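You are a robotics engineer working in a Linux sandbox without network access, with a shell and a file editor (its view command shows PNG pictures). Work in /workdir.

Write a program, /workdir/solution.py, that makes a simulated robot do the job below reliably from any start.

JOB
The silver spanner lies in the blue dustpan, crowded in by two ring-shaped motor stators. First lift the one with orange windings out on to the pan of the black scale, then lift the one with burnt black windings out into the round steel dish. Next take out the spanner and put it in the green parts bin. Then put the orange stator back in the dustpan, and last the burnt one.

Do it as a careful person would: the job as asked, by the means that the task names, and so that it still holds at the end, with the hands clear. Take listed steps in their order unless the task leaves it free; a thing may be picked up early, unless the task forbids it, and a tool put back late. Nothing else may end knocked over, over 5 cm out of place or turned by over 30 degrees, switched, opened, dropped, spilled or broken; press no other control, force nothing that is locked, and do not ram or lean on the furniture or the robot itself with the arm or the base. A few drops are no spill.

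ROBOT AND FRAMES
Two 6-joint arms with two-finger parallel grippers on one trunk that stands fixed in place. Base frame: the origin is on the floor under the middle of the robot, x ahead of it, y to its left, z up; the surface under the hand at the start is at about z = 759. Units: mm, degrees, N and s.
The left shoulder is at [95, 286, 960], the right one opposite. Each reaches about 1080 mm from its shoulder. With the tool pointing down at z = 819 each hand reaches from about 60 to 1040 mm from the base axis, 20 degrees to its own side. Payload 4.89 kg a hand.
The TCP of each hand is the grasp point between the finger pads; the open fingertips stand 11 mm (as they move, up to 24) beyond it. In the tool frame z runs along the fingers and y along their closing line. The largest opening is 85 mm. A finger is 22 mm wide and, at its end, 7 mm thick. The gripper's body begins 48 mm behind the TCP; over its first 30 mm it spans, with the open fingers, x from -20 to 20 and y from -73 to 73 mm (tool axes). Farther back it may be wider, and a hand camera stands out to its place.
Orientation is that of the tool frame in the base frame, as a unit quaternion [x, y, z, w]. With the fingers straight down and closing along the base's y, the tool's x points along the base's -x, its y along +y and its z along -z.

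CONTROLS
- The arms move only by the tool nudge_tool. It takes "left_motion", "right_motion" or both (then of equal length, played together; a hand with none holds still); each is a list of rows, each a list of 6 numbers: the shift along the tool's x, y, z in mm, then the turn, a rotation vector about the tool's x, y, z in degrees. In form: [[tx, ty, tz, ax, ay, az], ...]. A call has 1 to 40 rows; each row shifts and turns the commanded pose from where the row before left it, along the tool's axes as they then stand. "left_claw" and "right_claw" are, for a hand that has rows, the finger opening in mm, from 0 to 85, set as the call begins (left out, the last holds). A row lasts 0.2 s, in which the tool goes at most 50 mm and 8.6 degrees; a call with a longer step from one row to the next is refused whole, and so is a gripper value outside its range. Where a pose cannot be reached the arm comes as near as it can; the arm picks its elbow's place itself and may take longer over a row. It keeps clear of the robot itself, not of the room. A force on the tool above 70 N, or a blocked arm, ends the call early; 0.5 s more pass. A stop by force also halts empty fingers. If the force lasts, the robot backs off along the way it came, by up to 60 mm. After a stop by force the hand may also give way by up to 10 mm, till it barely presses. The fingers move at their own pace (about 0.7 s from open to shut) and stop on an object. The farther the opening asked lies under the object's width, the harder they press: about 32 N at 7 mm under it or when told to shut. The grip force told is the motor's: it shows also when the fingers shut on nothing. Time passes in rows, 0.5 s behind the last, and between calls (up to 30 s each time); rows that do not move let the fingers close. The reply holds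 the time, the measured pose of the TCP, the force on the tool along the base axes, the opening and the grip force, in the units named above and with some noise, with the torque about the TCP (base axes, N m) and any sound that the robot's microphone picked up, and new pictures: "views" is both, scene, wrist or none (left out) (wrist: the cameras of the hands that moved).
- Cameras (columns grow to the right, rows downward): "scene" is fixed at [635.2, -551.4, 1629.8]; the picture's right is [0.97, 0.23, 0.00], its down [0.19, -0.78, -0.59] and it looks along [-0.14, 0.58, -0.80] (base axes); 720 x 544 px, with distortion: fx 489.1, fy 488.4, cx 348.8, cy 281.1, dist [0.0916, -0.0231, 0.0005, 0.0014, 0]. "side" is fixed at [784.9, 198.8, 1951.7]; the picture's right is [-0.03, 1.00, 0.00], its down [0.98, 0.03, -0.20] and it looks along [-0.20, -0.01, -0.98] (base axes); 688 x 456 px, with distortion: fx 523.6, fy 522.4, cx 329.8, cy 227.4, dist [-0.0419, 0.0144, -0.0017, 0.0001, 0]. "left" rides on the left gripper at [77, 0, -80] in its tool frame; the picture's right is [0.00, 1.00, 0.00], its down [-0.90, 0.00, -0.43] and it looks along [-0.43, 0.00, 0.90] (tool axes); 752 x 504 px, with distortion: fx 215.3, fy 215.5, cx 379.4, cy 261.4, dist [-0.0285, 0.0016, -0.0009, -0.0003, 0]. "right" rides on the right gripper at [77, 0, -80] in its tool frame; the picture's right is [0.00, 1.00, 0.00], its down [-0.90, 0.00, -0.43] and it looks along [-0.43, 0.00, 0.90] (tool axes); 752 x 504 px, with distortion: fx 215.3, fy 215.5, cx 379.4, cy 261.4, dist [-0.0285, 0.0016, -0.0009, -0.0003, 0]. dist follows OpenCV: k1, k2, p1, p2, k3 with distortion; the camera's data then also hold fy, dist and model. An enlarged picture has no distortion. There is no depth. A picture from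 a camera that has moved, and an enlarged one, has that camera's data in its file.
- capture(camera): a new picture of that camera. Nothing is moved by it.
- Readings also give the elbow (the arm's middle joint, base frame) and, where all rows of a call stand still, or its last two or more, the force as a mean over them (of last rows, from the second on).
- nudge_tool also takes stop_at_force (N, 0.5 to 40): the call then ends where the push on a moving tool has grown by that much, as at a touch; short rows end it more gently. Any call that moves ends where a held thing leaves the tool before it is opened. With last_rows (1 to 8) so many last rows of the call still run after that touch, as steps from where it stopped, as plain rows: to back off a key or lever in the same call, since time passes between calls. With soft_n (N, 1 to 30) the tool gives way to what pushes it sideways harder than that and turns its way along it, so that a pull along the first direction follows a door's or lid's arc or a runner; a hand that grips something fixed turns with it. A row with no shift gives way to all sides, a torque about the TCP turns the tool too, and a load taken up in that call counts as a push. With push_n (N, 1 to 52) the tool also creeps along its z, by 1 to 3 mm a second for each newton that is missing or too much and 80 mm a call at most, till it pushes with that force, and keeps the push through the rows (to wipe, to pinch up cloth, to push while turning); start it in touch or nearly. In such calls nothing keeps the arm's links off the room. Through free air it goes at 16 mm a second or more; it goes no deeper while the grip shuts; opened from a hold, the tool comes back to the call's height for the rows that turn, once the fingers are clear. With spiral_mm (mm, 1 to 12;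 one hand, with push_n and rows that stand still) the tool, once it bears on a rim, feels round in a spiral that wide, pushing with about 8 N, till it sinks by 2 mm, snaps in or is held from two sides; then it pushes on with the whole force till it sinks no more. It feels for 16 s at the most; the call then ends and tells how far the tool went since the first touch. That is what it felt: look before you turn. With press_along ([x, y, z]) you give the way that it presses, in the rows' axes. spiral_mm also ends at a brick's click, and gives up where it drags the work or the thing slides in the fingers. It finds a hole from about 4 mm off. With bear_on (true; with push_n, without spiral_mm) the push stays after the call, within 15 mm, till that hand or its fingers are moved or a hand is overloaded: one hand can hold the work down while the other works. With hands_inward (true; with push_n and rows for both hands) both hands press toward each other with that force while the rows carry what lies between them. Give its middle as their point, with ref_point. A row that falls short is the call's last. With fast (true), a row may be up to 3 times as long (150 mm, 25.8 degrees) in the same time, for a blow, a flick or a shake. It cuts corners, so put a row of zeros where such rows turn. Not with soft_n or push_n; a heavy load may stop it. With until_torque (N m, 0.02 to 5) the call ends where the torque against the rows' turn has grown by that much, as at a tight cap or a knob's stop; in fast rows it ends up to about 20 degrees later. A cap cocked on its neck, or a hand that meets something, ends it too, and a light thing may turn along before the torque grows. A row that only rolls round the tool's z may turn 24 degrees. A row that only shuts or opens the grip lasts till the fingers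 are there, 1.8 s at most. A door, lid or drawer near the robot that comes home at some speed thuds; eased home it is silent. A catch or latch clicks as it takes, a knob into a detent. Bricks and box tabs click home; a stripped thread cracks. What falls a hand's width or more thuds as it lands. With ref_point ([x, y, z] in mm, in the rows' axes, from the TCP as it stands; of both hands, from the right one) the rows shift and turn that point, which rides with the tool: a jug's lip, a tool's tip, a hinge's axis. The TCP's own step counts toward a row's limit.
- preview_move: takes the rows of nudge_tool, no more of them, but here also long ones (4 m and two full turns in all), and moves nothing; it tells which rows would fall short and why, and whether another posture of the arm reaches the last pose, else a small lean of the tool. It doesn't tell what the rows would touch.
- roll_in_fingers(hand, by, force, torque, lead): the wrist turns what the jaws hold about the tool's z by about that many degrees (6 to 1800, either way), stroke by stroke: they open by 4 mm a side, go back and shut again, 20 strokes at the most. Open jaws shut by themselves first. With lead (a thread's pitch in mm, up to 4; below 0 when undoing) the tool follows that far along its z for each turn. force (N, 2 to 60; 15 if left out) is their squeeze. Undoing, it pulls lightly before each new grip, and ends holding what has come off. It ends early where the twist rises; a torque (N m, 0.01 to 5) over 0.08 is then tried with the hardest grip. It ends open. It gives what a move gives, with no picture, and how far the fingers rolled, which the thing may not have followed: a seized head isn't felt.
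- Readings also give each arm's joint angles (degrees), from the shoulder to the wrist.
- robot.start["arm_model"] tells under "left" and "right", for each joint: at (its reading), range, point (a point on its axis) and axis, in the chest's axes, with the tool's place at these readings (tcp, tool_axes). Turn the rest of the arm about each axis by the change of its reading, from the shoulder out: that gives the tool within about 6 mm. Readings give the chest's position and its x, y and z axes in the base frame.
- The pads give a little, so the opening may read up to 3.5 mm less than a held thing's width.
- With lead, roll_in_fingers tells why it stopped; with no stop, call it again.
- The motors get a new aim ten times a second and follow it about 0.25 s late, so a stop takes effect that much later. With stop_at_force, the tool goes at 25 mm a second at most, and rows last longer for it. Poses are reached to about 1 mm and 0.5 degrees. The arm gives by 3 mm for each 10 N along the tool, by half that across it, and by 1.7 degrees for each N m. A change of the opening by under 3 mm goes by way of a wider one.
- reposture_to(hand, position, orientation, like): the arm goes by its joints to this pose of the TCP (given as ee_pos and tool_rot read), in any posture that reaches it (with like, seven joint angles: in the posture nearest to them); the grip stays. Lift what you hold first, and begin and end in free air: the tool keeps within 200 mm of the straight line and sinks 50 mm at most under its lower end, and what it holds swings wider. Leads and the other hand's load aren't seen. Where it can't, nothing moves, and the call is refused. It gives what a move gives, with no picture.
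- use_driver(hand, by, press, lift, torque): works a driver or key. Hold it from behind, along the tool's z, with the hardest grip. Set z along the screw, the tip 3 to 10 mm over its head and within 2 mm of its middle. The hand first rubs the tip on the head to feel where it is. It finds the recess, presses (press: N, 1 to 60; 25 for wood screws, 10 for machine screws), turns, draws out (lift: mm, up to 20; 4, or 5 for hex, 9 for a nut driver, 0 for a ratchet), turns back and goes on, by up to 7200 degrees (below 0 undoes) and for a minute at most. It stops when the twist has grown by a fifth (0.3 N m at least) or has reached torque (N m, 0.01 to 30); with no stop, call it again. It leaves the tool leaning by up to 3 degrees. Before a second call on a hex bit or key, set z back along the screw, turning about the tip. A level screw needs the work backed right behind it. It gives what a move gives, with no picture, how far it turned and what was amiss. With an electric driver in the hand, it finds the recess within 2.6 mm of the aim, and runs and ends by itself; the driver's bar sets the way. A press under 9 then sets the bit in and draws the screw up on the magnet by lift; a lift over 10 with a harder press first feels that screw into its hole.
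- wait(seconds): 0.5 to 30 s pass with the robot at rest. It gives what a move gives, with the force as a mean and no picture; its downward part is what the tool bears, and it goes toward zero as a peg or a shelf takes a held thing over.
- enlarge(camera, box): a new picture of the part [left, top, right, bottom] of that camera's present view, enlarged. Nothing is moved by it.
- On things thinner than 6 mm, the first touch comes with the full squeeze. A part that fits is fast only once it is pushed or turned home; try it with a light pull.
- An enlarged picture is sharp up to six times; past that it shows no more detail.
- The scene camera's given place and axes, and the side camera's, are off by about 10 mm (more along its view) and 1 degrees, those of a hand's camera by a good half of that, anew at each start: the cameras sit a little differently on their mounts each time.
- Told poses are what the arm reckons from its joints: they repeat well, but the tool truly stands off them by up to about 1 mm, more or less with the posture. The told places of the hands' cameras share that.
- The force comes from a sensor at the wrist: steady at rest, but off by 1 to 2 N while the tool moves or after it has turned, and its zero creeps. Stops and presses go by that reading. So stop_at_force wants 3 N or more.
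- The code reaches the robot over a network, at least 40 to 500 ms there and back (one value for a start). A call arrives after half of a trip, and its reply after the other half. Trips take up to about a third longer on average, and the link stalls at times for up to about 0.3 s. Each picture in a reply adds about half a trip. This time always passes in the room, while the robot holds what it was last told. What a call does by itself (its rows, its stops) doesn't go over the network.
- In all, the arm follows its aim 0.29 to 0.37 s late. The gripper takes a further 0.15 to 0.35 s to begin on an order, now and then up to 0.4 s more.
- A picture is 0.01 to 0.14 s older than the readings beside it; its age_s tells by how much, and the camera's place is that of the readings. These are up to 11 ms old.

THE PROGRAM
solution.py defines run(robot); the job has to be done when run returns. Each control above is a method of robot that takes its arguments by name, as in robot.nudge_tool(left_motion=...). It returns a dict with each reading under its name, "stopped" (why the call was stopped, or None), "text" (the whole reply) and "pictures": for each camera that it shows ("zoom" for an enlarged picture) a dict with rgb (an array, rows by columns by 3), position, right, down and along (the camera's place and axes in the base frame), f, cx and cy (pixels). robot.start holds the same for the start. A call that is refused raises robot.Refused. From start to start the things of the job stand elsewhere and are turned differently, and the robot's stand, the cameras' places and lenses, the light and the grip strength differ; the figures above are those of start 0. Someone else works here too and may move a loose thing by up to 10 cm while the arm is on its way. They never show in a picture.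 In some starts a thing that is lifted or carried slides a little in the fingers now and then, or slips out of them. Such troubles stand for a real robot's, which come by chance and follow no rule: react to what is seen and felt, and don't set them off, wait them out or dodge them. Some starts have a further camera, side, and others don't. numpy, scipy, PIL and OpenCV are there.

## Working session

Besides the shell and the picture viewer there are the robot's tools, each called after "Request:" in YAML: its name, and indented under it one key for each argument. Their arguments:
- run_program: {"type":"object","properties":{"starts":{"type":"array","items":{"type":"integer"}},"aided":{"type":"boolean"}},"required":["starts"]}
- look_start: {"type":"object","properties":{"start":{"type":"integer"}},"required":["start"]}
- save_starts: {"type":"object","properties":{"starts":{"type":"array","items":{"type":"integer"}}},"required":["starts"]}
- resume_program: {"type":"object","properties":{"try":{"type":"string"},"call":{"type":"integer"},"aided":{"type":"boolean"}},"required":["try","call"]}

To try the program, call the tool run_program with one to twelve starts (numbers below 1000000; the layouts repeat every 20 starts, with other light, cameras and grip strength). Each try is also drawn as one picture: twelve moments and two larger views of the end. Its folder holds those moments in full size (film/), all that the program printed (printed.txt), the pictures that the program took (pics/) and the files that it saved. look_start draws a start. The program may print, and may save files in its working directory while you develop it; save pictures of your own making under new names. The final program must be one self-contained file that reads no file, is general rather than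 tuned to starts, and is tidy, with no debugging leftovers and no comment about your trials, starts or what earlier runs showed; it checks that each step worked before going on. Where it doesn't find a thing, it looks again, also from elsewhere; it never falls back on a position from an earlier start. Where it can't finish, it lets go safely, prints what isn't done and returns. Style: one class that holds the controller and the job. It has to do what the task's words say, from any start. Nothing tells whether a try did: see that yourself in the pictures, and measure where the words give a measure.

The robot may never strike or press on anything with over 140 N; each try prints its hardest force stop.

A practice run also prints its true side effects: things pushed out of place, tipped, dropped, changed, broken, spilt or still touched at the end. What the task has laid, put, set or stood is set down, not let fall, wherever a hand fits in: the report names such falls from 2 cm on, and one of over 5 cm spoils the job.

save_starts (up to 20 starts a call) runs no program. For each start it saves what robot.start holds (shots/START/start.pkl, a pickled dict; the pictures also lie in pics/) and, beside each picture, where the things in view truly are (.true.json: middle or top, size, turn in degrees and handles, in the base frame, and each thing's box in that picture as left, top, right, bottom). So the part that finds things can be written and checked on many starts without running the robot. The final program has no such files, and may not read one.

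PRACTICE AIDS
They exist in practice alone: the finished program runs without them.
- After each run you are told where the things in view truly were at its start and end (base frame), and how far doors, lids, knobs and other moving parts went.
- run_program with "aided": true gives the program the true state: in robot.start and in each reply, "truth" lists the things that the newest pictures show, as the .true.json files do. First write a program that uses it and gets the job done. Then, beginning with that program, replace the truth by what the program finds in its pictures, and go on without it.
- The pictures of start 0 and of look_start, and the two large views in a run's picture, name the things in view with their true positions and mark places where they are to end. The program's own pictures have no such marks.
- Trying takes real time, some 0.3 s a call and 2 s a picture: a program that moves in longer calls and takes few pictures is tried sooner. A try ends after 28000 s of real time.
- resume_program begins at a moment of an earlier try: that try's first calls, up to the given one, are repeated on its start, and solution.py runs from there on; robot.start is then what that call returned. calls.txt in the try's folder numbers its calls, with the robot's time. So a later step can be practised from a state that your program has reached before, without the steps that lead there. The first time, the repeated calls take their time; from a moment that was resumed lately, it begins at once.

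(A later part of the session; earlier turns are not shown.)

Request:
run_program:
  starts: [1,2,4,6,7,9,13,19]
  aided: true

```text
start 1: the program ran to its end; ended at 172 s after 92 calls; force stops 0; side effects: none; picture: runs/004_start1/film.png
truly, at the start (base frame, mm): rewound stator middle [702.0, -46.0, 786.0], turned -90.0 degrees; scrap scale pan top [640.0, -346.0, 777.0], turned -90.0 degrees; burnt stator middle [602.0, -46.0, 786.0], turned -90.0 degrees; dish top [652.0, 214.0, 773.0], turned -90.0 degrees; spanner middle [652.0, -56.0, 768.0], turned -90.0 degrees; box for tested parts middle [612.0, 573.0, 821.0], turned -170.0 degrees; dustpan top [652.0, -46.0, 764.0], turned -90.0 degrees; scrap scale tare button middle [536.0, -401.0, 778.0], slid to -0.0 (shut 0.0, open 2.0); scrap scale middle [622.0, -346.0, 768.0], turned -90.0 degrees
truly, at the end (base frame, mm): rewound stator middle [703.0, -46.0, 786.0], turned -90.0 degrees; scrap scale pan top [640.0, -346.0, 777.0], turned -90.0 degrees; burnt stator middle [602.0, -46.0, 786.0], turned -90.0 degrees; dish top [652.0, 214.0, 773.0], turned -90.0 degrees; spanner middle [614.0, 573.0, 767.0], turned -79.0 degrees; box for tested parts middle [612.0, 573.0, 821.0], turned -170.0 degrees; dustpan top [652.0, -46.0, 764.0], turned -90.0 degrees; scrap scale tare button middle [536.0, -401.0, 778.0], slid to -0.0 (shut 0.0, open 2.0); scrap scale middle [622.0, -346.0, 768.0], turned -90.0 degrees
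truly, parts that move: scrap scale tare button slides from 0 (shut) to 2 (open) mm: -0 at the start, -0 to -0 on the way, -0 at the end; left front guard clip turns from 0 (shut) to 90 (open) degrees: 90 at the start, 90 to 90 on the way, 90 at the end; meter switch turns from 0 (shut) to 90 (open) degrees: 0 at the start, 0 to 0 on the way, 0 at the end
ft t 142.9 aim [642. 158. 946.] got [642.0, 157.9, 946.4] [-0.707, 0.708, -0.001, 0.0] F [-0.7, -0.1, 0.5] w 85.1 0.0 None
   TRUE burnt stator [652.0, 218.0, 796.0] 0.0 0 [773.0, 819.0]
near left t 144.7 aim [652. 218. 866.] got [652.0, 218.6, 866.0] [-0.707, 0.708, -0.001, 0.0] F [0.2, -0.3, 0.5] w 85.1 0.0 None
   TRUE burnt stator [652.0, 218.0, 796.0] 0.0 0 [773.0, 819.0]
near2 left t 145.8 aim [652. 218. 838.] got [651.4, 218.1, 838.4] [-0.707, 0.708, -0.001, -0.001] F [-0.3, -0.1, 0.2] w 85.1 0.0 None
down left t 148.3 aim [652. 218. 797.] got [652.5, 218.0, 796.7] [0.709, -0.705, -0.002, -0.001] F [0.3, 0.2, 0.1] w 85.1 0.0 None
shut 150.8 [652.5, 218.0, 796.7] 73.1 26.7 [0.04, 0.09, -0.18]
   TRUE burnt stator [653.0, 218.0, 796.0] 0.0 0 [773.0, 819.0]
lift left t 152.5 aim [652.5 218.  811.7] got [652.6, 218.2, 811.6] [-0.706, 0.708, 0.002, 0.001] F [0.5, -0.3, -3.7] w 73.1 27.1 None
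   mean [0.09, -0.09, -3.68] [0.02, 0.08, 0.01]
   TRUE burnt stator [653.0, 218.0, 811.0] 0.0 0 [788.0, 834.0]
   TRUE dustpan_top [652.0, -46.0, 764.0] -90.0 None None
carry left t 153.9 aim [652.6 218.2 865. ] got [652.4, 218.2, 864.4] [0.709, -0.705, 0.002, 0.002] F [-0.7, -0.4, -3.6] w 73.1 25.9 None
   TRUE burnt stator [653.0, 218.0, 864.0] 0.0 0 [840.0, 887.0]
carry left t 157.7 aim [602. -46. 865.] got [601.1, -46.0, 864.4] [0.0, 1.0, 0.002, 0.0] F [-2.1, -1.6, -0.4] w 73.1 26.5 None
   TRUE burnt stator [601.0, -46.0, 864.0] -90.0 0 [841.0, 887.0]
   EVENT inhand burnt stator [ 0. -0.  0.] 0
   TRUE dustpan_top [652.0, -46.0, 764.0] -90.0 None None
low left t 159.8 aim [602. -46. 809.] got [602.2, -45.5, 809.2] [0.005, 1.0, -0.002, 0.0] F [-2.3, -1.5, -1.0] w 73.1 27.0 None
set left t 162.5 aim [602. -46. 769.] got [602.4, -45.8, 786.6] [0.0, 1.0, -0.002, 0.0] F [0.3, -0.2, -1.8] w 73.1 26.2 stopped in row 10 (left hand): the force on the tool changed by as much as was asked; the commanded pose now lies on the row's line, as far along as the tool got
   TRUE burnt stator [602.0, -46.0, 786.0] -90.0 0 [762.0, 809.0]
off left t 167.0 aim [602.4 -45.8 930. ] got [602.0, -45.3, 929.9] [0.0, 1.0, 0.001, 0.0] F [-0.2, 0.4, -0.3] w 85.1 0.0 None
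   TRUE burnt stator [602.0, -46.0, 786.0] -90.0 0 [762.0, 809.0]
back left t 168.3 aim [560.  -45.3 960. ] got [560.2, -45.4, 959.8] [-0.001, 1.0, -0.003, 0.003] F [0.0, 0.0, -0.4] w 85.1 0.0 None
park left t 172.0 aim [ 480  520 1080] got [480.4, 520.2, 1080.6] [0.0, 1.0, -0.001, 0.001] F [0.4, 0.3, 0.2] w 85.1 0.0 None

start 2: the program ran to its end; ended at 164 s after 92 calls; force stops 0; side effects: none; picture: runs/004_start2/film.png
truly, at the start (base frame, mm): rewound stator middle [702.0, -117.0, 786.0], turned -90.0 degrees; scrap scale pan top [640.0, -417.0, 777.0], turned -90.0 degrees; burnt stator middle [602.0, -117.0, 786.0], turned -90.0 degrees; dish top [597.0, 228.0, 773.0], turned 167.0 degrees; spanner middle [652.0, -127.0, 768.0], turned -90.0 degrees; box for tested parts middle [769.0, 472.0, 823.0], turned 58.0 degrees; dustpan top [652.0, -117.0, 764.0], turned -90.0 degrees; dustpan middle [652.0, -79.0, 791.0], turned -90.0 degrees
truly, at the end (base frame, mm): rewound stator middle [702.0, -117.0, 786.0], turned -90.0 degrees; scrap scale pan top [640.0, -417.0, 777.0], turned -90.0 degrees; burnt stator middle [602.0, -117.0, 786.0], turned -90.0 degrees; dish top [597.0, 228.0, 773.0], turned 167.0 degrees; spanner middle [768.0, 470.0, 768.0], turned 149.0 degrees; box for tested parts middle [769.0, 472.0, 823.0], turned 58.0 degrees; dustpan top [652.0, -117.0, 764.0], turned -90.0 degrees; scrap scale tare button middle [536.0, -472.0, 778.0], slid to -0.0 (shut 0.0, open 2.0); scrap scale middle [622.0, -417.0, 768.0], turned -90.0 degrees; steel parts dish middle [597.0, 228.0, 780.0], turned 167.0 degrees
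truly, parts that move: scrap scale tare button slides from 0 (shut) to 2 (open) mm: -0 at the start, -0 to -0 on the way, -0 at the end; meter switch turns from 0 (shut) to 90 (open) degrees: 0 at the start, 0 to 0 on the way, 0 at the end; left front guard clip turns from 0 (shut) to 90 (open) degrees: 90 at the start, 90 to 90 on the way, 90 at the end; press ram slides from 0 (shut) to 44 (open) mm: -0 at the start, -0 to -0 on the way, -0 at the end; press lever turns from 0 (shut) to 115 (open) degrees: -0 at the start, -0 to -0 on the way, -0 at the end
 [588. 172. 946.] got [587.8, 171.7, 945.9] [0.002, 1.0, -0.001, 0.001] F [0.3, 1.1, 1.7] w 84.8 0.1 None
   TRUE burnt stator [598.0, 232.0, 796.0] -90.0 0 [773.0, 819.0]
near left t 137.9 aim [598. 232. 866.] got [597.8, 232.7, 866.3] [-0.002, 1.0, -0.001, 0.0] F [0.5, 0.9, 1.3] w 84.8 0.0 None
   TRUE burnt stator [598.0, 232.0, 796.0] -90.0 0 [773.0, 819.0]
near2 left t 138.9 aim [598. 232. 838.] got [598.0, 231.3, 837.5] [0.003, 1.0, 0.004, -0.002] F [0.4, 0.8, 2.1] w 84.8 0.0 None
down left t 141.3 aim [598. 232. 797.] got [597.8, 232.0, 797.5] [-0.002, 1.0, 0.0, 0.0] F [-0.3, 0.0, 0.0] w 84.8 0.1 None
shut 142.9 [597.7, 231.9, 797.6] 73.3 29.8 [-0.02, 0.2, 0.18]
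   TRUE burnt stator [598.0, 232.0, 796.0] -90.0 0 [773.0, 819.0]
lift left t 144.6 aim [597.8 232.  812.5] got [598.3, 232.1, 812.5] [-0.002, 1.0, -0.001, 0.0] F [0.2, 0.0, -4.4] w 73.3 29.4 None
   mean [0.23, 0.19, -3.87] [0.0, 0.03, 0.01]
   TRUE burnt stator [598.0, 232.0, 811.0] -90.0 0 [788.0, 834.0]
   TRUE dustpan_top [652.0, -117.0, 764.0] -90.0 None None
carry left t 145.8 aim [598.3 232.1 865. ] got [598.2, 232.1, 865.2] [0.003, 1.0, -0.001, 0.001] F [-0.3, 0.0, -4.2] w 73.3 30.0 None
   TRUE burnt stator [598.0, 232.0, 863.0] -90.0 0 [840.0, 886.0]
carry left t 149.7 aim [ 602. -117.  865.] got [603.2, -116.5, 863.4] [-0.002, 1.0, 0.002, 0.0] F [-0.1, 0.3, -3.7] w 73.3 29.5 None
   TRUE burnt stator [603.0, -117.0, 862.0] -90.0 0 [839.0, 885.0]
   EVENT inhand burnt stator [ 0. -1.  1.] 0
   TRUE dustpan_top [652.0, -117.0, 764.0] -90.0 None None
low left t 151.8 aim [ 602. -117.  809.] got [602.1, -116.6, 809.5] [0.003, 1.0, -0.003, 0.001] F [0.1, 0.2, -3.8] w 73.3 29.4 None
set left t 154.2 aim [ 602. -117.  769.] got [602.6, -116.7, 787.8] [-0.002, 1.0, 0.002, -0.001] F [0.0, 0.2, -3.0] w 73.3 29.3 stopped in row 9 (left hand): the force on the tool changed by as much as was asked; the commanded pose now lies on the row's line, as far along as the tool got
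   TRUE burnt stator [602.0, -117.0, 786.0] -90.0 0 [763.0, 809.0]
off left t 158.4 aim [ 602.6 -116.7  930. ] got [602.2, -116.5, 930.2] [0.003, 1.0, 0.001, 0.0] F [0.0, 0.0, -0.6] w 85.1 0.0 None
   TRUE burnt stator [602.0, -117.0, 786.0] -90.0 0 [762.0, 809.0]
back left t 159.6 aim [ 560.  -116.5  960. ] got [559.9, -116.3, 959.7] [-0.003, 1.0, -0.003, 0.002] F [0.1, -0.1, -0.1] w 85.1 0.0 None
park left t 163.6 aim [ 480  520 1080] got [481.8, 520.0, 1081.6] [0.003, 1.0, 0.0, 0.002] F [0.2, -0.1, -0.3] w 85.1 0.1 None

start 4: the program ran to its end; ended at 216 s after 120 calls; force stops 0; side effects: done box was pushed out of place; picture: runs/004_start4/film.png
truly, at the start (base frame, mm): rewound stator middle [738.0, -80.0, 786.0], turned -90.0 degrees; scrap scale pan top [676.0, -380.0, 777.0], turned -90.0 degrees; burnt stator middle [638.0, -80.0, 786.0], turned -90.0 degrees; dish top [688.0, 180.0, 773.0], turned -90.0 degrees; spanner middle [688.0, -90.0, 769.0], turned -90.0 degrees; box for tested parts middle [729.0, 459.0, 821.0], turned 116.0 degrees; dustpan top [688.0, -80.0, 765.0], turned -90.0 degrees; steel parts dish middle [688.0, 180.0, 780.0], turned -90.0 degrees; scrap scale tare button middle [572.0, -435.0, 778.0], slid to -0.0 (shut 0.0, open 2.0); scrap scale middle [658.0, -380.0, 768.0], turned -90.0 degrees
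truly, at the end (base frame, mm): rewound stator middle [739.0, -79.0, 786.0], turned -90.0 degrees; scrap scale pan top [676.0, -380.0, 777.0], turned -90.0 degrees; burnt stator middle [639.0, -80.0, 786.0], turned -90.0 degrees; dish top [688.0, 180.0, 773.0], turned -90.0 degrees; spanner middle [666.0, 631.0, 767.0], turned -165.0 degrees; box for tested parts middle [657.0, 663.0, 821.0], turned 106.0 degrees; dustpan top [688.0, -80.0, 765.0], turned -90.0 degrees; scrap scale tare button middle [572.0, -435.0, 778.0], slid to -0.0 (shut 0.0, open 2.0); scrap scale middle [658.0, -380.0, 768.0], turned -90.0 degrees
truly, parts that move: scrap scale tare button slides from 0 (shut) to 2 (open) mm: -0 at the start, -0 to -0 on the way, -0 at the end; left front guard clip turns from 0 (shut) to 90 (open) degrees: 90 at the start, 90 to 90 on the way, 90 at the end; meter switch turns from 0 (shut) to 90 (open) degrees: 0 at the start, 0 to 0 on the way, 0 at the end; press ram slides from 0 (shut) to 44 (open) mm: -0 at the start, -0 to -0 on the way, -0 at the end; press lever turns from 0 (shut) to 115 (open) degrees: -0 at the start, -0 to -0 on the way, -0 at the end
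19.0]
lookA left t 184.5 aim [679. 123. 946.] got [679.0, 122.8, 945.8] [0.708, -0.706, 0.002, 0.0] F [0.1, -0.2, -0.4] w 85.1 0.0 None
   TRUE burnt stator [689.0, 183.0, 796.0] 0.0 0 [773.0, 819.0]
near left t 186.7 aim [689. 183. 866.] got [688.6, 183.5, 866.4] [0.707, -0.707, -0.001, 0.002] F [0.5, 0.2, 0.0] w 85.1 0.0 None
   TRUE burnt stator [689.0, 183.0, 796.0] 0.0 0 [773.0, 819.0]
near2 left t 188.3 aim [689. 183. 838.] got [689.8, 183.1, 838.3] [0.707, -0.707, -0.003, -0.002] F [0.6, 0.2, 0.3] w 85.1 0.0 None
down left t 190.9 aim [689. 183. 797.] got [689.1, 183.1, 796.4] [0.707, -0.707, 0.002, -0.001] F [-0.3, 0.3, 0.2] w 85.1 0.1 None
shut 193.1 [689.1, 183.0, 796.8] 73.1 26.7 [-0.01, 0.35, -0.14]
   TRUE burnt stator [689.0, 183.0, 796.0] 0.0 0 [773.0, 819.0]
lift left t 194.9 aim [689.1 183.1 811.4] got [688.7, 182.8, 811.1] [-0.707, 0.707, 0.0, -0.001] F [-0.2, 0.5, -3.8] w 73.1 27.3 None
   mean [-0.1, 0.33, -3.85] [-0.08, -0.02, 0.0]
   TRUE burnt stator [689.0, 183.0, 810.0] 0.0 1 [787.0, 834.0]
   TRUE dustpan_top [688.0, -80.0, 765.0] -90.0 None None
carry left t 196.5 aim [688.7 182.8 865. ] got [689.2, 183.0, 865.0] [-0.707, 0.707, 0.001, -0.002] F [0.1, 0.1, -4.2] w 73.1 27.0 None
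   TRUE burnt stator [690.0, 183.0, 864.0] 0.0 1 [841.0, 887.0]
carry left t 200.3 aim [638. -80. 865.] got [637.4, -80.0, 864.5] [0.0, 1.0, 0.0, 0.001] F [3.7, 2.3, -3.6] w 73.1 27.0 None
   TRUE burnt stator [638.0, -80.0, 864.0] -90.0 1 [840.0, 887.0]
   EVENT inhand burnt stator [-1.  0.  1.] 1
   TRUE dustpan_top [688.0, -80.0, 765.0] -90.0 None None
low left t 202.7 aim [638. -80. 809.] got [638.0, -80.1, 808.5] [0.0, 1.0, 0.0, 0.001] F [3.4, 2.3, -2.7] w 73.1 26.5 None
set left t 205.5 aim [638. -80. 769.] got [638.1, -80.0, 787.2] [0.0, 1.0, 0.0, 0.001] F [0.9, 0.3, -2.2] w 73.1 26.8 stopped in row 10 (left hand): the force on the tool changed by as much as was asked; the commanded pose now lies on the row's line, as far along as the tool got
   TRUE burnt stator [639.0, -80.0, 787.0] -90.0 0 [763.0, 810.0]
off left t 210.3 aim [638.1 -80.  930. ] got [638.0, -79.8, 929.4] [0.0, 1.0, 0.0, 0.001] F [0.6, 0.3, -0.3] w 85.1 0.1 None
   TRUE burnt stator [639.0, -80.0, 786.0] -90.0 1 [763.0, 810.0]
back left t 212.1 aim [560.  -79.8 960. ] got [560.4, -79.9, 960.2] [0.0, 1.0, -0.001, -0.001] F [0.9, 0.2, 0.1] w 85.1 0.0 None
park left t 216.2 aim [ 480  520 1080] got [480.8, 519.3, 1083.5] [0.001, 1.0, 0.002, 0.002] F [0.4, 0.3, -0.1] w 85.1 0.0 None

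start 6: the program ran to its end; ended at 170 s after 92 calls; force stops 0; side effects: none; picture: runs/004_start6/film.png
truly, at the start (base frame, mm): rewound stator middle [702.0, 126.0, 786.0], turned -90.0 degrees; scrap scale pan top [640.0, -174.0, 777.0], turned -90.0 degrees; burnt stator middle [602.0, 126.0, 786.0], turned -90.0 degrees; dish top [703.0, 451.0, 773.0], turned 77.0 degrees; spanner middle [652.0, 116.0, 768.0], turned -90.0 degrees; box for tested parts middle [595.0, 711.0, 821.0], turned -116.0 degrees; dustpan top [652.0, 126.0, 764.0], turned -90.0 degrees; scrap scale middle [622.0, -174.0, 768.0], turned -90.0 degrees; scrap scale tare button middle [536.0, -229.0, 778.0], slid to -0.0 (shut 0.0, open 2.0); dustpan middle [652.0, 164.0, 791.0], turned -90.0 degrees
truly, at the end (base frame, mm): rewound stator middle [702.0, 125.0, 786.0], turned -90.0 degrees; scrap scale pan top [640.0, -174.0, 777.0], turned -90.0 degrees; burnt stator middle [602.0, 126.0, 786.0], turned -90.0 degrees; dish top [703.0, 451.0, 773.0], turned 77.0 degrees; spanner middle [595.0, 710.0, 767.0], turned 155.0 degrees; box for tested parts middle [595.0, 711.0, 821.0], turned -116.0 degrees; dustpan top [652.0, 126.0, 764.0], turned -90.0 degrees; scrap scale tare button middle [536.0, -229.0, 778.0], slid to -0.0 (shut 0.0, open 2.0); steel parts dish middle [703.0, 451.0, 780.0], turned 77.0 degrees; scrap scale middle [622.0, -174.0, 768.0], turned -90.0 degrees
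truly, parts that move: scrap scale tare button slides from 0 (shut) to 2 (open) mm: -0 at the start, -0 to -0 on the way, -0 at the end; left front guard clip turns from 0 (shut) to 90 (open) degrees: 90 at the start, 90 to 90 on the way, 90 at the end
kA left t 142.2 aim [693. 395. 946.] got [693.7, 395.4, 945.4] [0.002, 1.0, 0.0, 0.0] F [-1.5, -0.5, 0.2] w 85.1 0.0 None
   TRUE burnt stator [703.0, 455.0, 796.0] -90.0 0 [773.0, 819.0]
near left t 144.1 aim [703. 455. 866.] got [701.8, 455.1, 866.1] [-0.002, 1.0, 0.0, 0.0] F [-1.6, -0.8, 0.4] w 85.1 0.1 None
   TRUE burnt stator [703.0, 455.0, 796.0] -90.0 0 [773.0, 819.0]
near2 left t 145.2 aim [703. 455. 838.] got [703.0, 454.8, 838.2] [-0.002, 1.0, 0.0, 0.0] F [-1.1, -0.3, 0.4] w 85.1 0.0 None
down left t 147.7 aim [703. 455. 797.] got [703.4, 455.2, 797.0] [0.002, 1.0, 0.0, 0.0] F [-0.1, -0.3, -0.3] w 85.1 0.0 None
shut 149.6 [703.5, 455.1, 797.2] 72.9 28.7 [0.2, -0.3, 0.04]
   TRUE burnt stator [703.0, 455.0, 796.0] -90.0 0 [773.0, 819.0]
lift left t 151.3 aim [703.4 455.2 812. ] got [703.4, 455.3, 811.3] [0.002, 1.0, -0.001, 0.0] F [0.4, -0.6, -3.7] w 72.9 28.5 None
   mean [0.24, -0.54, -3.79] [0.12, 0.07, -0.02]
   TRUE burnt stator [703.0, 455.0, 810.0] -90.0 0 [787.0, 833.0]
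   TRUE dustpan_top [652.0, 126.0, 764.0] -90.0 None None
carry left t 152.7 aim [703.4 455.3 865. ] got [702.8, 454.7, 864.3] [-0.003, 1.0, 0.002, -0.003] F [0.2, -1.0, -3.9] w 72.9 29.2 None
   TRUE burnt stator [702.0, 455.0, 864.0] -90.0 0 [840.0, 887.0]
carry left t 156.6 aim [602. 126. 865.] got [601.9, 126.1, 865.2] [0.002, 1.0, 0.0, 0.002] F [-0.1, -0.5, -3.7] w 72.9 28.1 None
   TRUE burnt stator [601.0, 126.0, 864.0] -90.0 0 [841.0, 887.0]
   EVENT inhand burnt stator [ 1. -0.  1.] 0
   TRUE dustpan_top [652.0, 126.0, 764.0] -90.0 None None
low left t 158.8 aim [602. 126. 809.] got [602.1, 126.2, 809.2] [-0.003, 1.0, 0.001, 0.001] F [0.2, -0.1, -3.5] w 72.9 28.0 None
set left t 161.4 aim [602. 126. 769.] got [602.5, 126.3, 786.9] [-0.003, 1.0, 0.001, 0.001] F [0.1, -0.1, -3.4] w 72.9 28.6 stopped in row 10 (left hand): the force on the tool changed by as much as was asked; the commanded pose now lies on the row's line, as far along as the tool got
   TRUE burnt stator [602.0, 126.0, 786.0] -90.0 0 [763.0, 809.0]
off left t 165.8 aim [602.5 126.3 930. ] got [602.6, 126.3, 930.6] [0.002, 1.0, -0.003, -0.003] F [-0.1, -0.5, -0.1] w 85.1 0.0 None
   TRUE burnt stator [602.0, 126.0, 786.0] -90.0 0 [762.0, 809.0]
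back left t 167.1 aim [560.  126.3 960. ] got [559.8, 127.1, 959.5] [0.001, 1.0, 0.001, 0.002] F [0.2, 0.0, -0.3] w 85.1 0.0 None
park left t 170.0 aim [ 480  520 1080] got [479.6, 519.1, 1080.4] [0.002, 1.0, -0.002, 0.001] F [-0.3, 0.2, -0.3] w 85.1 0.1 None

start 7: the program ran to its end; ended at 213 s after 116 calls; force stops 0; side effects: none; picture: runs/004_start7/film.png
truly, at the start (base frame, mm): rewound stator middle [802.0, 104.0, 786.0], turned -90.0 degrees; scrap scale pan top [740.0, -196.0, 777.0], turned -90.0 degrees; burnt stator middle [702.0, 104.0, 786.0], turned -90.0 degrees; dish top [774.0, 420.0, 773.0], turned -177.0 degrees; spanner middle [752.0, 94.0, 768.0], turned -90.0 degrees; box for tested parts middle [721.0, 666.0, 821.0], turned -67.0 degrees; dustpan top [752.0, 104.0, 764.0], turned -90.0 degrees; scrap scale tare button middle [636.0, -251.0, 778.0], slid to -0.0 (shut 0.0, open 2.0); scrap scale middle [722.0, -196.0, 768.0], turned -90.0 degrees; steel parts dish middle [774.0, 420.0, 780.0], turned -177.0 degrees
truly, at the end (base frame, mm): rewound stator middle [802.0, 104.0, 786.0], turned -90.0 degrees; scrap scale pan top [740.0, -196.0, 777.0], turned -90.0 degrees; burnt stator middle [703.0, 103.0, 786.0], turned -90.0 degrees; dish top [774.0, 420.0, 773.0], turned -177.0 degrees; spanner middle [724.0, 665.0, 767.0], turned -157.0 degrees; box for tested parts middle [721.0, 666.0, 821.0], turned -67.0 degrees; dustpan top [752.0, 104.0, 764.0], turned -90.0 degrees; scrap scale tare button middle [636.0, -251.0, 778.0], slid to -0.0 (shut 0.0, open 2.0); steel parts dish middle [774.0, 420.0, 780.0], turned -177.0 degrees
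truly, parts that move: scrap scale tare button slides from 0 (shut) to 2 (open) mm: -0 at the start, -0 to -0 on the way, -0 at the end; left front guard clip turns from 0 (shut) to 90 (open) degrees: 90 at the start, 90 to 90 on the way, 90 at the end; meter switch turns from 0 (shut) to 90 (open) degrees: 0 at the start, 0 to 0 on the way, 0 at the end
 183.0 aim [764. 363. 946.] got [763.0, 362.8, 945.9] [-0.002, 1.0, 0.001, -0.001] F [0.0, 0.1, -0.8] w 85.1 0.1 None
   TRUE burnt stator [774.0, 423.0, 796.0] -90.0 0 [773.0, 819.0]
near left t 185.1 aim [774. 423. 866.] got [775.3, 423.2, 866.1] [0.003, 1.0, -0.002, 0.003] F [-0.2, -0.3, -1.0] w 85.1 0.1 None
   TRUE burnt stator [774.0, 423.0, 796.0] -90.0 0 [773.0, 819.0]
near2 left t 186.4 aim [774. 423. 838.] got [773.9, 422.5, 837.5] [-0.001, 1.0, 0.001, -0.001] F [-0.3, -0.3, -0.5] w 85.1 0.0 None
down left t 189.0 aim [774. 423. 797.] got [773.3, 423.0, 797.8] [-0.001, 1.0, 0.001, -0.001] F [0.0, 0.4, 0.4] w 85.1 0.0 None
shut 191.0 [773.4, 423.1, 798.0] 73.3 22.0 [0.01, 0.2, 1.62]
   TRUE burnt stator [774.0, 422.0, 796.0] -90.0 0 [773.0, 819.0]
lift left t 192.8 aim [773.3 423.  812.8] got [773.4, 422.6, 811.9] [0.003, 1.0, -0.002, 0.001] F [-0.1, 0.1, -3.6] w 73.3 21.6 None
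   mean [-0.24, -0.02, -3.65] [0.01, -0.01, 0.0]
   TRUE burnt stator [774.0, 422.0, 810.0] -91.0 0 [787.0, 833.0]
   TRUE dustpan_top [752.0, 104.0, 764.0] -90.0 None None
carry left t 194.3 aim [773.4 422.6 865. ] got [773.5, 422.8, 865.3] [-0.002, 1.0, 0.002, -0.002] F [0.2, -0.4, -4.0] w 73.3 22.1 None
   TRUE burnt stator [774.0, 422.0, 863.0] -90.0 0 [840.0, 887.0]
carry left t 198.3 aim [702. 104. 865.] got [700.9, 103.8, 865.0] [0.002, 1.0, -0.001, 0.002] F [-0.1, 0.4, -3.6] w 73.3 21.7 None
   TRUE burnt stator [701.0, 103.0, 863.0] -90.0 0 [840.0, 886.0]
   EVENT inhand burnt stator [-0. -1.  2.] 0
   TRUE dustpan_top [752.0, 104.0, 764.0] -90.0 None None
low left t 200.6 aim [702. 104. 809.] got [702.5, 104.0, 809.3] [-0.002, 1.0, 0.0, 0.0] F [0.2, 0.3, -3.4] w 73.3 22.0 None
set left t 203.2 aim [702. 104. 769.] got [702.5, 104.2, 787.7] [-0.002, 1.0, -0.001, 0.0] F [0.3, 0.2, -1.9] w 73.3 21.6 stopped in row 10 (left hand): the force on the tool changed by as much as was asked; the commanded pose now lies on the row's line, as far along as the tool got
   TRUE burnt stator [703.0, 103.0, 786.0] -90.0 0 [763.0, 809.0]
off left t 207.8 aim [702.5 104.2 930. ] got [702.4, 104.1, 930.3] [-0.003, 1.0, -0.001, 0.001] F [0.3, 0.4, 0.0] w 85.1 0.1 None
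   TRUE burnt stator [703.0, 103.0, 786.0] -90.0 0 [762.0, 809.0]
back left t 209.8 aim [560.  104.1 960. ] got [559.6, 104.4, 960.5] [0.002, 1.0, 0.002, 0.001] F [0.1, -0.1, -0.2] w 85.1 0.1 None
park left t 212.8 aim [ 480  520 1080] got [480.4, 520.4, 1079.3] [0.0, 1.0, -0.001, 0.0] F [0.1, -0.2, 0.0] w 85.1 0.2 None

start 9: the program ran to its end; ended at 174 s after 92 calls; force stops 0; side effects: none; picture: runs/004_start9/film.png
truly, at the start (base frame, mm): rewound stator middle [802.0, 65.0, 786.0], turned -90.0 degrees; scrap scale pan top [740.0, -235.0, 777.0], turned -90.0 degrees; burnt stator middle [702.0, 65.0, 786.0], turned -90.0 degrees; dish top [752.0, 325.0, 773.0], turned -90.0 degrees; spanner middle [752.0, 55.0, 768.0], turned -90.0 degrees; box for tested parts middle [803.0, 606.0, 821.0], turned -144.0 degrees; dustpan top [752.0, 65.0, 764.0], turned -90.0 degrees
truly, at the end (base frame, mm): rewound stator middle [802.0, 64.0, 786.0], turned -90.0 degrees; scrap scale pan top [740.0, -235.0, 777.0], turned -90.0 degrees; burnt stator middle [704.0, 63.0, 786.0], turned -90.0 degrees; dish top [752.0, 325.0, 773.0], turned -90.0 degrees; spanner middle [805.0, 604.0, 767.0], turned -53.0 degrees; box for tested parts middle [803.0, 606.0, 821.0], turned -144.0 degrees; dustpan top [752.0, 64.0, 764.0], turned -90.0 degrees; scrap scale tare button middle [636.0, -290.0, 778.0], slid to -0.0 (shut 0.0, open 2.0); scrap scale middle [722.0, -235.0, 768.0], turned -90.0 degrees
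truly, parts that move: scrap scale tare button slides from 0 (shut) to 2 (open) mm: -0 at the start, -0 to -0 on the way, -0 at the end; left front guard clip turns from 0 (shut) to 90 (open) degrees: 90 at the start, 90 to 90 on the way, 90 at the end; press ram slides from 0 (shut) to 44 (open) mm: -0 at the start, -0 to -0 on the way, -0 at the end; press lever turns from 0 (shut) to 115 (open) degrees: -0 at the start, -0 to -0 on the way, -0 at the end; meter switch turns from 0 (shut) to 90 (open) degrees: 0 at the start, 0 to 0 on the way, 0 at the end
0 aim [742. 268. 946.] got [742.4, 268.8, 946.0] [0.708, -0.706, -0.001, 0.002] F [-0.1, -0.2, 0.5] w 85.3 0.0 None
   TRUE burnt stator [752.0, 328.0, 796.0] 0.0 0 [773.0, 819.0]
near left t 147.8 aim [752. 328. 866.] got [752.2, 327.6, 866.0] [0.708, -0.706, 0.002, -0.002] F [0.4, -0.5, 0.6] w 85.3 0.0 None
   TRUE burnt stator [752.0, 328.0, 796.0] 0.0 0 [773.0, 819.0]
near2 left t 148.9 aim [752. 328. 838.] got [752.2, 328.5, 838.4] [-0.705, 0.71, 0.001, -0.002] F [0.4, 0.5, 0.5] w 85.3 0.1 None
down left t 151.4 aim [752. 328. 797.] got [752.2, 327.4, 797.3] [0.708, -0.706, 0.002, -0.002] F [-0.7, -0.9, 0.5] w 85.3 0.1 None
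shut 154.1 [752.1, 327.4, 797.4] 73.2 38.2 [-0.75, -0.65, 0.62]
   TRUE burnt stator [752.0, 328.0, 796.0] 0.0 0 [773.0, 819.0]
lift left t 155.8 aim [752.2 327.4 812.3] got [751.7, 327.4, 811.5] [0.708, -0.706, -0.001, 0.002] F [-1.0, -0.5, -4.6] w 73.2 37.3 None
   mean [-0.65, -0.66, -4.46] [0.07, -0.11, -0.01]
   TRUE burnt stator [752.0, 328.0, 810.0] 0.0 1 [787.0, 834.0]
   TRUE dustpan_top [752.0, 64.0, 764.0] -90.0 None None
carry left t 157.2 aim [751.7 327.4 865. ] got [751.9, 327.4, 865.0] [-0.706, 0.708, 0.001, 0.003] F [-0.2, 0.0, -4.1] w 73.2 37.5 None
   TRUE burnt stator [752.0, 328.0, 864.0] 0.0 0 [840.0, 887.0]
carry left t 161.0 aim [702.  64. 865.] got [701.1, 63.7, 864.8] [-0.001, 1.0, -0.001, -0.001] F [0.8, -0.3, -2.2] w 73.2 37.8 None
   TRUE burnt stator [702.0, 63.0, 859.0] -90.0 0 [836.0, 882.0]
   EVENT inhand burnt stator [-1. -1.  6.] 0
   TRUE dustpan_top [752.0, 64.0, 764.0] -90.0 None None
low left t 163.2 aim [702.  64. 809.] got [702.6, 63.9, 809.5] [-0.001, 1.0, -0.001, 0.0] F [0.9, -1.3, -1.7] w 73.2 38.0 None
set left t 165.4 aim [702.  64. 769.] got [703.0, 63.7, 791.9] [-0.001, 1.0, -0.002, 0.0] F [-0.2, -0.1, -1.9] w 73.2 38.1 stopped in row 8 (left hand): the force on the tool changed by as much as was asked; the commanded pose now lies on the row's line, as far along as the tool got
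   TRUE burnt stator [704.0, 63.0, 786.0] -90.0 0 [763.0, 809.0]
off left t 169.5 aim [703.   63.7 930. ] got [702.8, 62.0, 930.3] [-0.001, 1.0, 0.002, 0.001] F [-0.1, 0.4, -0.6] w 85.3 0.1 None
   TRUE burnt stator [704.0, 63.0, 786.0] -90.0 0 [762.0, 809.0]
back left t 171.2 aim [560.  62. 960.] got [559.4, 62.7, 959.7] [-0.001, 1.0, 0.002, 0.003] F [-0.7, 0.0, -1.0] w 85.3 0.1 None
park left t 174.3 aim [ 480  520 1080] got [481.9, 520.0, 1079.3] [-0.001, 1.0, 0.0, -0.002] F [-0.7, 0.9, 0.3] w 85.3 0.0 None

start 13: the program ran to its end; ended at 172 s after 92 calls; force stops 0; side effects: none; picture: runs/004_start13/film.png
truly, at the start (base frame, mm): rewound stator middle [702.0, 41.0, 786.0], turned -90.0 degrees; scrap scale pan top [640.0, -259.0, 777.0], turned -90.0 degrees; burnt stator middle [602.0, 41.0, 786.0], turned -90.0 degrees; dish top [652.0, 301.0, 773.0], turned -90.0 degrees; spanner middle [652.0, 31.0, 768.0], turned -90.0 degrees; box for tested parts middle [651.0, 625.0, 821.0], turned -70.0 degrees; dustpan top [652.0, 41.0, 764.0], turned -90.0 degrees; steel parts dish middle [652.0, 301.0, 780.0], turned -90.0 degrees; scrap scale middle [622.0, -259.0, 768.0], turned -90.0 degrees; dustpan middle [652.0, 79.0, 791.0], turned -90.0 degrees; scrap scale tare button middle [536.0, -314.0, 778.0], slid to -0.0 (shut 0.0, open 2.0)
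truly, at the end (base frame, mm): rewound stator middle [702.0, 41.0, 786.0], turned -90.0 degrees; scrap scale pan top [640.0, -259.0, 777.0], turned -90.0 degrees; burnt stator middle [602.0, 41.0, 786.0], turned -90.0 degrees; dish top [652.0, 301.0, 773.0], turned -90.0 degrees; spanner middle [652.0, 624.0, 767.0], turned -159.0 degrees; box for tested parts middle [651.0, 625.0, 821.0], turned -70.0 degrees; dustpan top [652.0, 41.0, 764.0], turned -90.0 degrees; scrap scale tare button middle [536.0, -314.0, 778.0], slid to -0.0 (shut 0.0, open 2.0); scrap scale middle [622.0, -259.0, 768.0], turned -90.0 degrees; steel parts dish middle [652.0, 301.0, 780.0], turned -90.0 degrees
truly, parts that move: scrap scale tare button slides from 0 (shut) to 2 (open) mm: -0 at the start, -0 to -0 on the way, -0 at the end; left front guard clip turns from 0 (shut) to 90 (open) degrees: 90 at the start, 90 to 90 on the way, 90 at the end; meter switch turns from 0 (shut) to 90 (open) degrees: 0 at the start, 0 to 0 on the way, 0 at the end
9.0]
lookA left t 142.8 aim [642. 245. 946.] got [641.8, 244.7, 945.3] [0.708, -0.706, 0.001, 0.001] F [2.0, 1.1, 3.1] w 85.2 0.0 None
   TRUE burnt stator [652.0, 305.0, 796.0] 0.0 0 [773.0, 819.0]
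near left t 144.8 aim [652. 305. 866.] got [652.5, 306.0, 866.0] [0.708, -0.706, -0.003, -0.002] F [1.8, 0.7, 3.6] w 85.2 0.1 None
   TRUE burnt stator [652.0, 305.0, 796.0] 0.0 0 [773.0, 819.0]
near2 left t 146.0 aim [652. 305. 838.] got [651.8, 305.1, 837.9] [-0.705, 0.71, 0.001, -0.003] F [1.9, 1.1, 4.2] w 85.2 0.1 None
down left t 148.6 aim [652. 305. 797.] got [651.7, 305.4, 797.8] [0.708, -0.707, 0.003, -0.001] F [0.7, 0.3, -1.3] w 85.2 0.0 None
shut 151.0 [651.6, 305.4, 797.9] 73.2 33.5 [0.56, 0.25, -0.99]
   TRUE burnt stator [652.0, 305.0, 796.0] 0.0 0 [773.0, 819.0]
lift left t 153.0 aim [651.7 305.4 812.8] got [651.4, 305.1, 811.9] [0.708, -0.707, 0.0, -0.004] F [0.2, -0.1, -5.0] w 73.2 33.7 None
   mean [0.15, 0.07, -4.95] [0.02, 0.04, -0.02]
   TRUE burnt stator [652.0, 305.0, 810.0] 0.0 0 [787.0, 833.0]
   TRUE dustpan_top [652.0, 41.0, 764.0] -90.0 None None
carry left t 154.4 aim [651.4 305.1 865. ] got [651.9, 305.3, 865.6] [0.708, -0.707, -0.001, 0.003] F [0.2, 0.3, -4.6] w 73.2 33.3 None
   TRUE burnt stator [652.0, 305.0, 864.0] 0.0 1 [840.0, 887.0]
carry left t 158.2 aim [602.  41. 865.] got [601.2, 41.0, 864.4] [0.0, 1.0, -0.002, -0.002] F [-2.8, -1.4, -9.4] w 73.2 33.4 None
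   TRUE burnt stator [601.0, 41.0, 862.0] -90.0 0 [839.0, 885.0]
   EVENT inhand burnt stator [0. 0. 2.] 0
   TRUE dustpan_top [652.0, 41.0, 764.0] -90.0 None None
low left t 160.4 aim [602.  41. 809.] got [601.7, 41.3, 808.9] [0.0, 1.0, 0.002, 0.002] F [-2.1, -2.0, -9.0] w 73.2 33.2 None
set left t 163.0 aim [602.  41. 769.] got [601.9, 41.2, 788.3] [0.0, 1.0, 0.002, 0.002] F [0.9, 0.9, -2.4] w 73.2 33.7 stopped in row 10 (left hand): the force on the tool changed by as much as was asked; the commanded pose now lies on the row's line, as far along as the tool got
   TRUE burnt stator [602.0, 41.0, 786.0] -90.0 1 [763.0, 810.0]
off left t 167.5 aim [601.9  41.2 930. ] got [602.6, 41.3, 929.8] [0.0, 1.0, 0.002, -0.001] F [-0.1, 0.3, -0.6] w 85.2 0.1 None
   TRUE burnt stator [602.0, 41.0, 786.0] -90.0 0 [762.0, 809.0]
back left t 168.8 aim [560.   41.3 960. ] got [559.8, 41.9, 959.9] [0.0, 1.0, -0.003, -0.001] F [0.0, 0.3, -0.4] w 85.2 0.1 None
park left t 172.2 aim [ 480  520 1080] got [481.3, 519.8, 1080.2] [0.0, 1.0, -0.003, 0.002] F [0.2, 1.1, -0.8] w 85.2 0.1 None

start 19: the program ran to its end; ended at 183 s after 92 calls; force stops 0; side effects: none; picture: runs/004_start19/film.png
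truly, at the start (base frame, mm): rewound stator middle [752.0, 83.0, 786.0], turned -90.0 degrees; scrap scale pan top [690.0, -217.0, 777.0], turned -90.0 degrees; burnt stator middle [652.0, 83.0, 786.0], turned -90.0 degrees; dish top [702.0, 343.0, 773.0], turned -90.0 degrees; spanner middle [702.0, 73.0, 768.0], turned -90.0 degrees; box for tested parts middle [725.0, 516.0, 821.0], turned -90.0 degrees; dustpan top [702.0, 83.0, 764.0], turned -90.0 degrees; steel parts dish middle [702.0, 343.0, 780.0], turned -90.0 degrees
truly, at the end (base frame, mm): rewound stator middle [752.0, 83.0, 786.0], turned -90.0 degrees; scrap scale pan top [690.0, -217.0, 777.0], turned -90.0 degrees; burnt stator middle [652.0, 83.0, 786.0], turned -90.0 degrees; dish top [702.0, 343.0, 773.0], turned -90.0 degrees; spanner middle [725.0, 515.0, 767.0], turned -179.0 degrees; box for tested parts middle [725.0, 516.0, 821.0], turned -90.0 degrees; dustpan top [702.0, 83.0, 764.0], turned -90.0 degrees; scrap scale tare button middle [586.0, -272.0, 778.0], slid to -0.0 (shut 0.0, open 2.0); steel parts dish middle [702.0, 343.0, 780.0], turned -90.0 degrees; scrap scale middle [672.0, -217.0, 768.0], turned -90.0 degrees
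truly, parts that move: scrap scale tare button slides from 0 (shut) to 2 (open) mm: -0 at the start, -0 to -0 on the way, -0 at the end; left front guard clip turns from 0 (shut) to 90 (open) degrees: 90 at the start, 90 to 90 on the way, 90 at the end; meter switch turns from 0 (shut) to 90 (open) degrees: 0 at the start, 0 to 0 on the way, 0 at the end
m [692. 287. 946.] got [692.0, 287.0, 945.5] [0.707, -0.707, 0.001, 0.002] F [-0.2, 0.4, -0.7] w 84.8 0.0 None
   TRUE burnt stator [702.0, 347.0, 796.0] 0.0 0 [773.0, 819.0]
near left t 154.3 aim [702. 347. 866.] got [702.2, 348.1, 866.4] [0.707, -0.707, -0.002, -0.002] F [-0.1, 0.1, -0.8] w 84.8 0.0 None
   TRUE burnt stator [702.0, 347.0, 796.0] 0.0 0 [773.0, 819.0]
near2 left t 155.7 aim [702. 347. 838.] got [701.8, 346.3, 838.7] [-0.707, 0.707, -0.001, 0.001] F [0.0, 0.2, -0.2] w 84.8 0.1 None
down left t 158.3 aim [702. 347. 797.] got [702.0, 347.4, 797.2] [-0.707, 0.707, -0.001, 0.001] F [-0.1, -0.1, -0.1] w 84.8 0.1 None
shut 160.8 [702.2, 347.5, 797.3] 73.1 22.1 [-0.21, 0.08, -0.05]
   TRUE burnt stator [702.0, 347.0, 796.0] 0.0 0 [773.0, 819.0]
lift left t 162.7 aim [702.  347.4 812.2] got [702.0, 347.7, 811.9] [-0.707, 0.707, -0.001, -0.002] F [0.1, -0.3, -4.2] w 73.1 21.5 None
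   mean [-0.13, -0.16, -4.11] [0.02, 0.0, -0.02]
   TRUE burnt stator [702.0, 347.0, 811.0] 0.0 0 [788.0, 834.0]
   TRUE dustpan_top [702.0, 83.0, 764.0] -90.0 None None
carry left t 164.3 aim [702.  347.7 865. ] got [701.9, 346.4, 864.5] [0.707, -0.707, -0.004, -0.001] F [-0.1, 0.3, -4.2] w 73.1 21.7 None
   TRUE burnt stator [702.0, 346.0, 863.0] 0.0 1 [840.0, 887.0]
carry left t 168.1 aim [652.  83. 865.] got [651.6, 83.1, 864.7] [-0.003, 1.0, 0.001, 0.003] F [0.2, -0.3, -3.6] w 73.1 22.4 None
   TRUE burnt stator [651.0, 83.0, 864.0] -90.0 0 [840.0, 887.0]
   EVENT inhand burnt stator [ 1. -0.  1.] 0
   TRUE dustpan_top [702.0, 83.0, 764.0] -90.0 None None
low left t 170.6 aim [652.  83. 809.] got [652.3, 83.0, 809.1] [0.002, 1.0, 0.0, -0.002] F [0.0, -0.3, -3.5] w 73.1 22.2 None
set left t 173.3 aim [652.  83. 769.] got [652.1, 83.0, 787.3] [0.002, 1.0, 0.001, 0.002] F [0.6, 0.3, -2.2] w 73.1 21.6 stopped in row 10 (left hand): the force on the tool changed by as much as was asked; the commanded pose now lies on the row's line, as far along as the tool got
   TRUE burnt stator [652.0, 83.0, 786.0] -90.0 0 [763.0, 809.0]
off left t 178.0 aim [652.1  83.  930. ] got [652.5, 83.2, 929.5] [0.002, 1.0, -0.001, -0.001] F [-0.1, -0.1, -0.3] w 85.1 0.1 None
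   TRUE burnt stator [652.0, 83.0, 786.0] -90.0 0 [762.0, 809.0]
back left t 179.8 aim [560.   83.2 960. ] got [559.6, 82.9, 959.7] [-0.003, 1.0, -0.002, 0.0] F [0.1, 0.2, -0.2] w 85.1 0.2 None
park left t 183.1 aim [ 480  520 1080] got [480.3, 518.8, 1082.3] [0.002, 1.0, -0.002, 0.001] F [0.1, 0.0, -0.1] w 85.1 0.0 None
```

```bash
cd /workdir; df -h . | tail -1; for d in runs/*; do echo $d; grep -E 'EVENT|SOUND|MOVED|Error' $d/printed.txt | cut -c1-200; done
```

```text
/dev/vda        252G  2.2G   80G   3% /
runs/002_start0
runs/003_start0
runs/004_start1
   EVENT inhand rewound stator [0. 0. 0.] 1
   EVENT inhand burnt stator [0. 0. 1.] 1
   EVENT inhand spanner [-0. -1. 20.] 1
   EVENT inhand rewound stator [ 0. -0.  2.] 1
   EVENT inhand burnt stator [ 0. -0.  0.] 0
runs/004_start13
   EVENT inhand rewound stator [ 1. -0.  1.] 0
   EVENT inhand burnt stator [-0.  0.  1.] 0
   EVENT inhand spanner [-0. -1. 20.] 1
   EVENT inhand rewound stator [ 0. -1.  1.] 0
   EVENT inhand burnt stator [0. 0. 2.] 0
runs/004_start19
   EVENT inhand rewound stator [ 1. -0.  1.] 0
   EVENT inhand burnt stator [0. 0. 2.] 0
   EVENT inhand spanner [ 0. -1. 21.] 1
   EVENT inhand rewound stator [ 0. -1.  2.] 0
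   EVENT inhand burnt stator [ 1. -0.  1.] 0
runs/004_start2
   EVENT inhand rewound stator [ 0. -0.  1.] 0
   EVENT inhand burnt stator [-0. -1.  1.] 0
   EVENT inhand spanner [ 0. -1. 20.] 1
   EVENT inhand rewound stator [ 0. -0.  2.] 1
   EVENT inhand burnt stator [ 0. -1.  1.] 0
runs/004_start4
   EVENT inhand rewound stator [1. 1. 1.] 1
   EVENT inhand burnt stator [1. 0. 1.] 1
   EVENT no grip stopped in row 5 (left hand): the held thing left the tool; the commanded pose is now the measured one
   SOUND thud
   EVENT LOST spanner None [729.2, 458.8, 930.3] 0.0
   EVENT lies [734.0, 461.0, 767.0] -154.0 1 [761.0, 772.0]
   EVENT moved box for tested parts [729. 459. 821.] -> [713. 517. 821.] 117.0 0 t 126.4
   MOVED
   EVENT moved box for tested parts [713. 517. 821.] -> [698. 568. 821.] 117.0 0 t 132.4
   MOVED
   EVENT moved box for tested parts [698. 568. 821.] -> [687. 614. 821.] 116.0 0 t 138.4
   MOVED
   EVENT moved box for tested parts [687. 614. 821.] -> [677. 651. 821.] 115.0 0 t 144.6
   MOVED
   EVENT moved box for tested parts [677. 651. 821.] -> [657. 663. 821.] 106.0 0 t 146.9
   EVENT inhand rewound stator [1. 1. 5.] 3
   EVENT inhand burnt stator [-1.  0.  1.] 1
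runs/004_start6
   EVENT inhand rewound stator [0. 0. 1.] 1
   EVENT inhand burnt stator [0. 0. 1.] 0
   EVENT inhand spanner [-0. -1. 20.] 1
   EVENT inhand rewound stator [-0. -1.  1.] 1
   EVENT inhand burnt stator [ 1. -0.  1.] 0
runs/004_start7
   EVENT inhand rewound stator [ 1. -0. 10.] 5
   EVENT inhand burnt stator [-0. -1.  2.] 1
   EVENT LOST spanner None [752.3, 93.5, 930.1] 0.0
   EVENT lies [753.0, 94.0, 768.0] -90.0 1 [762.0, 774.0]
   EVENT no grip None
   EVENT inhand spanner [-2. -2. 21.] 1
   EVENT inhand rewound stator [0. 0. 1.] 1
   EVENT inhand burnt stator [-0. -1.  2.] 0
runs/004_start9
   EVENT inhand rewound stator [-1.  0.  2.] 1
   EVENT inhand burnt stator [1. 0. 2.] 1
   EVENT inhand spanner [ 3. -1. 23.] 1
   EVENT inhand rewound stator [1. 1. 2.] 0
   EVENT inhand burnt stator [-1. -1.  6.] 0
```

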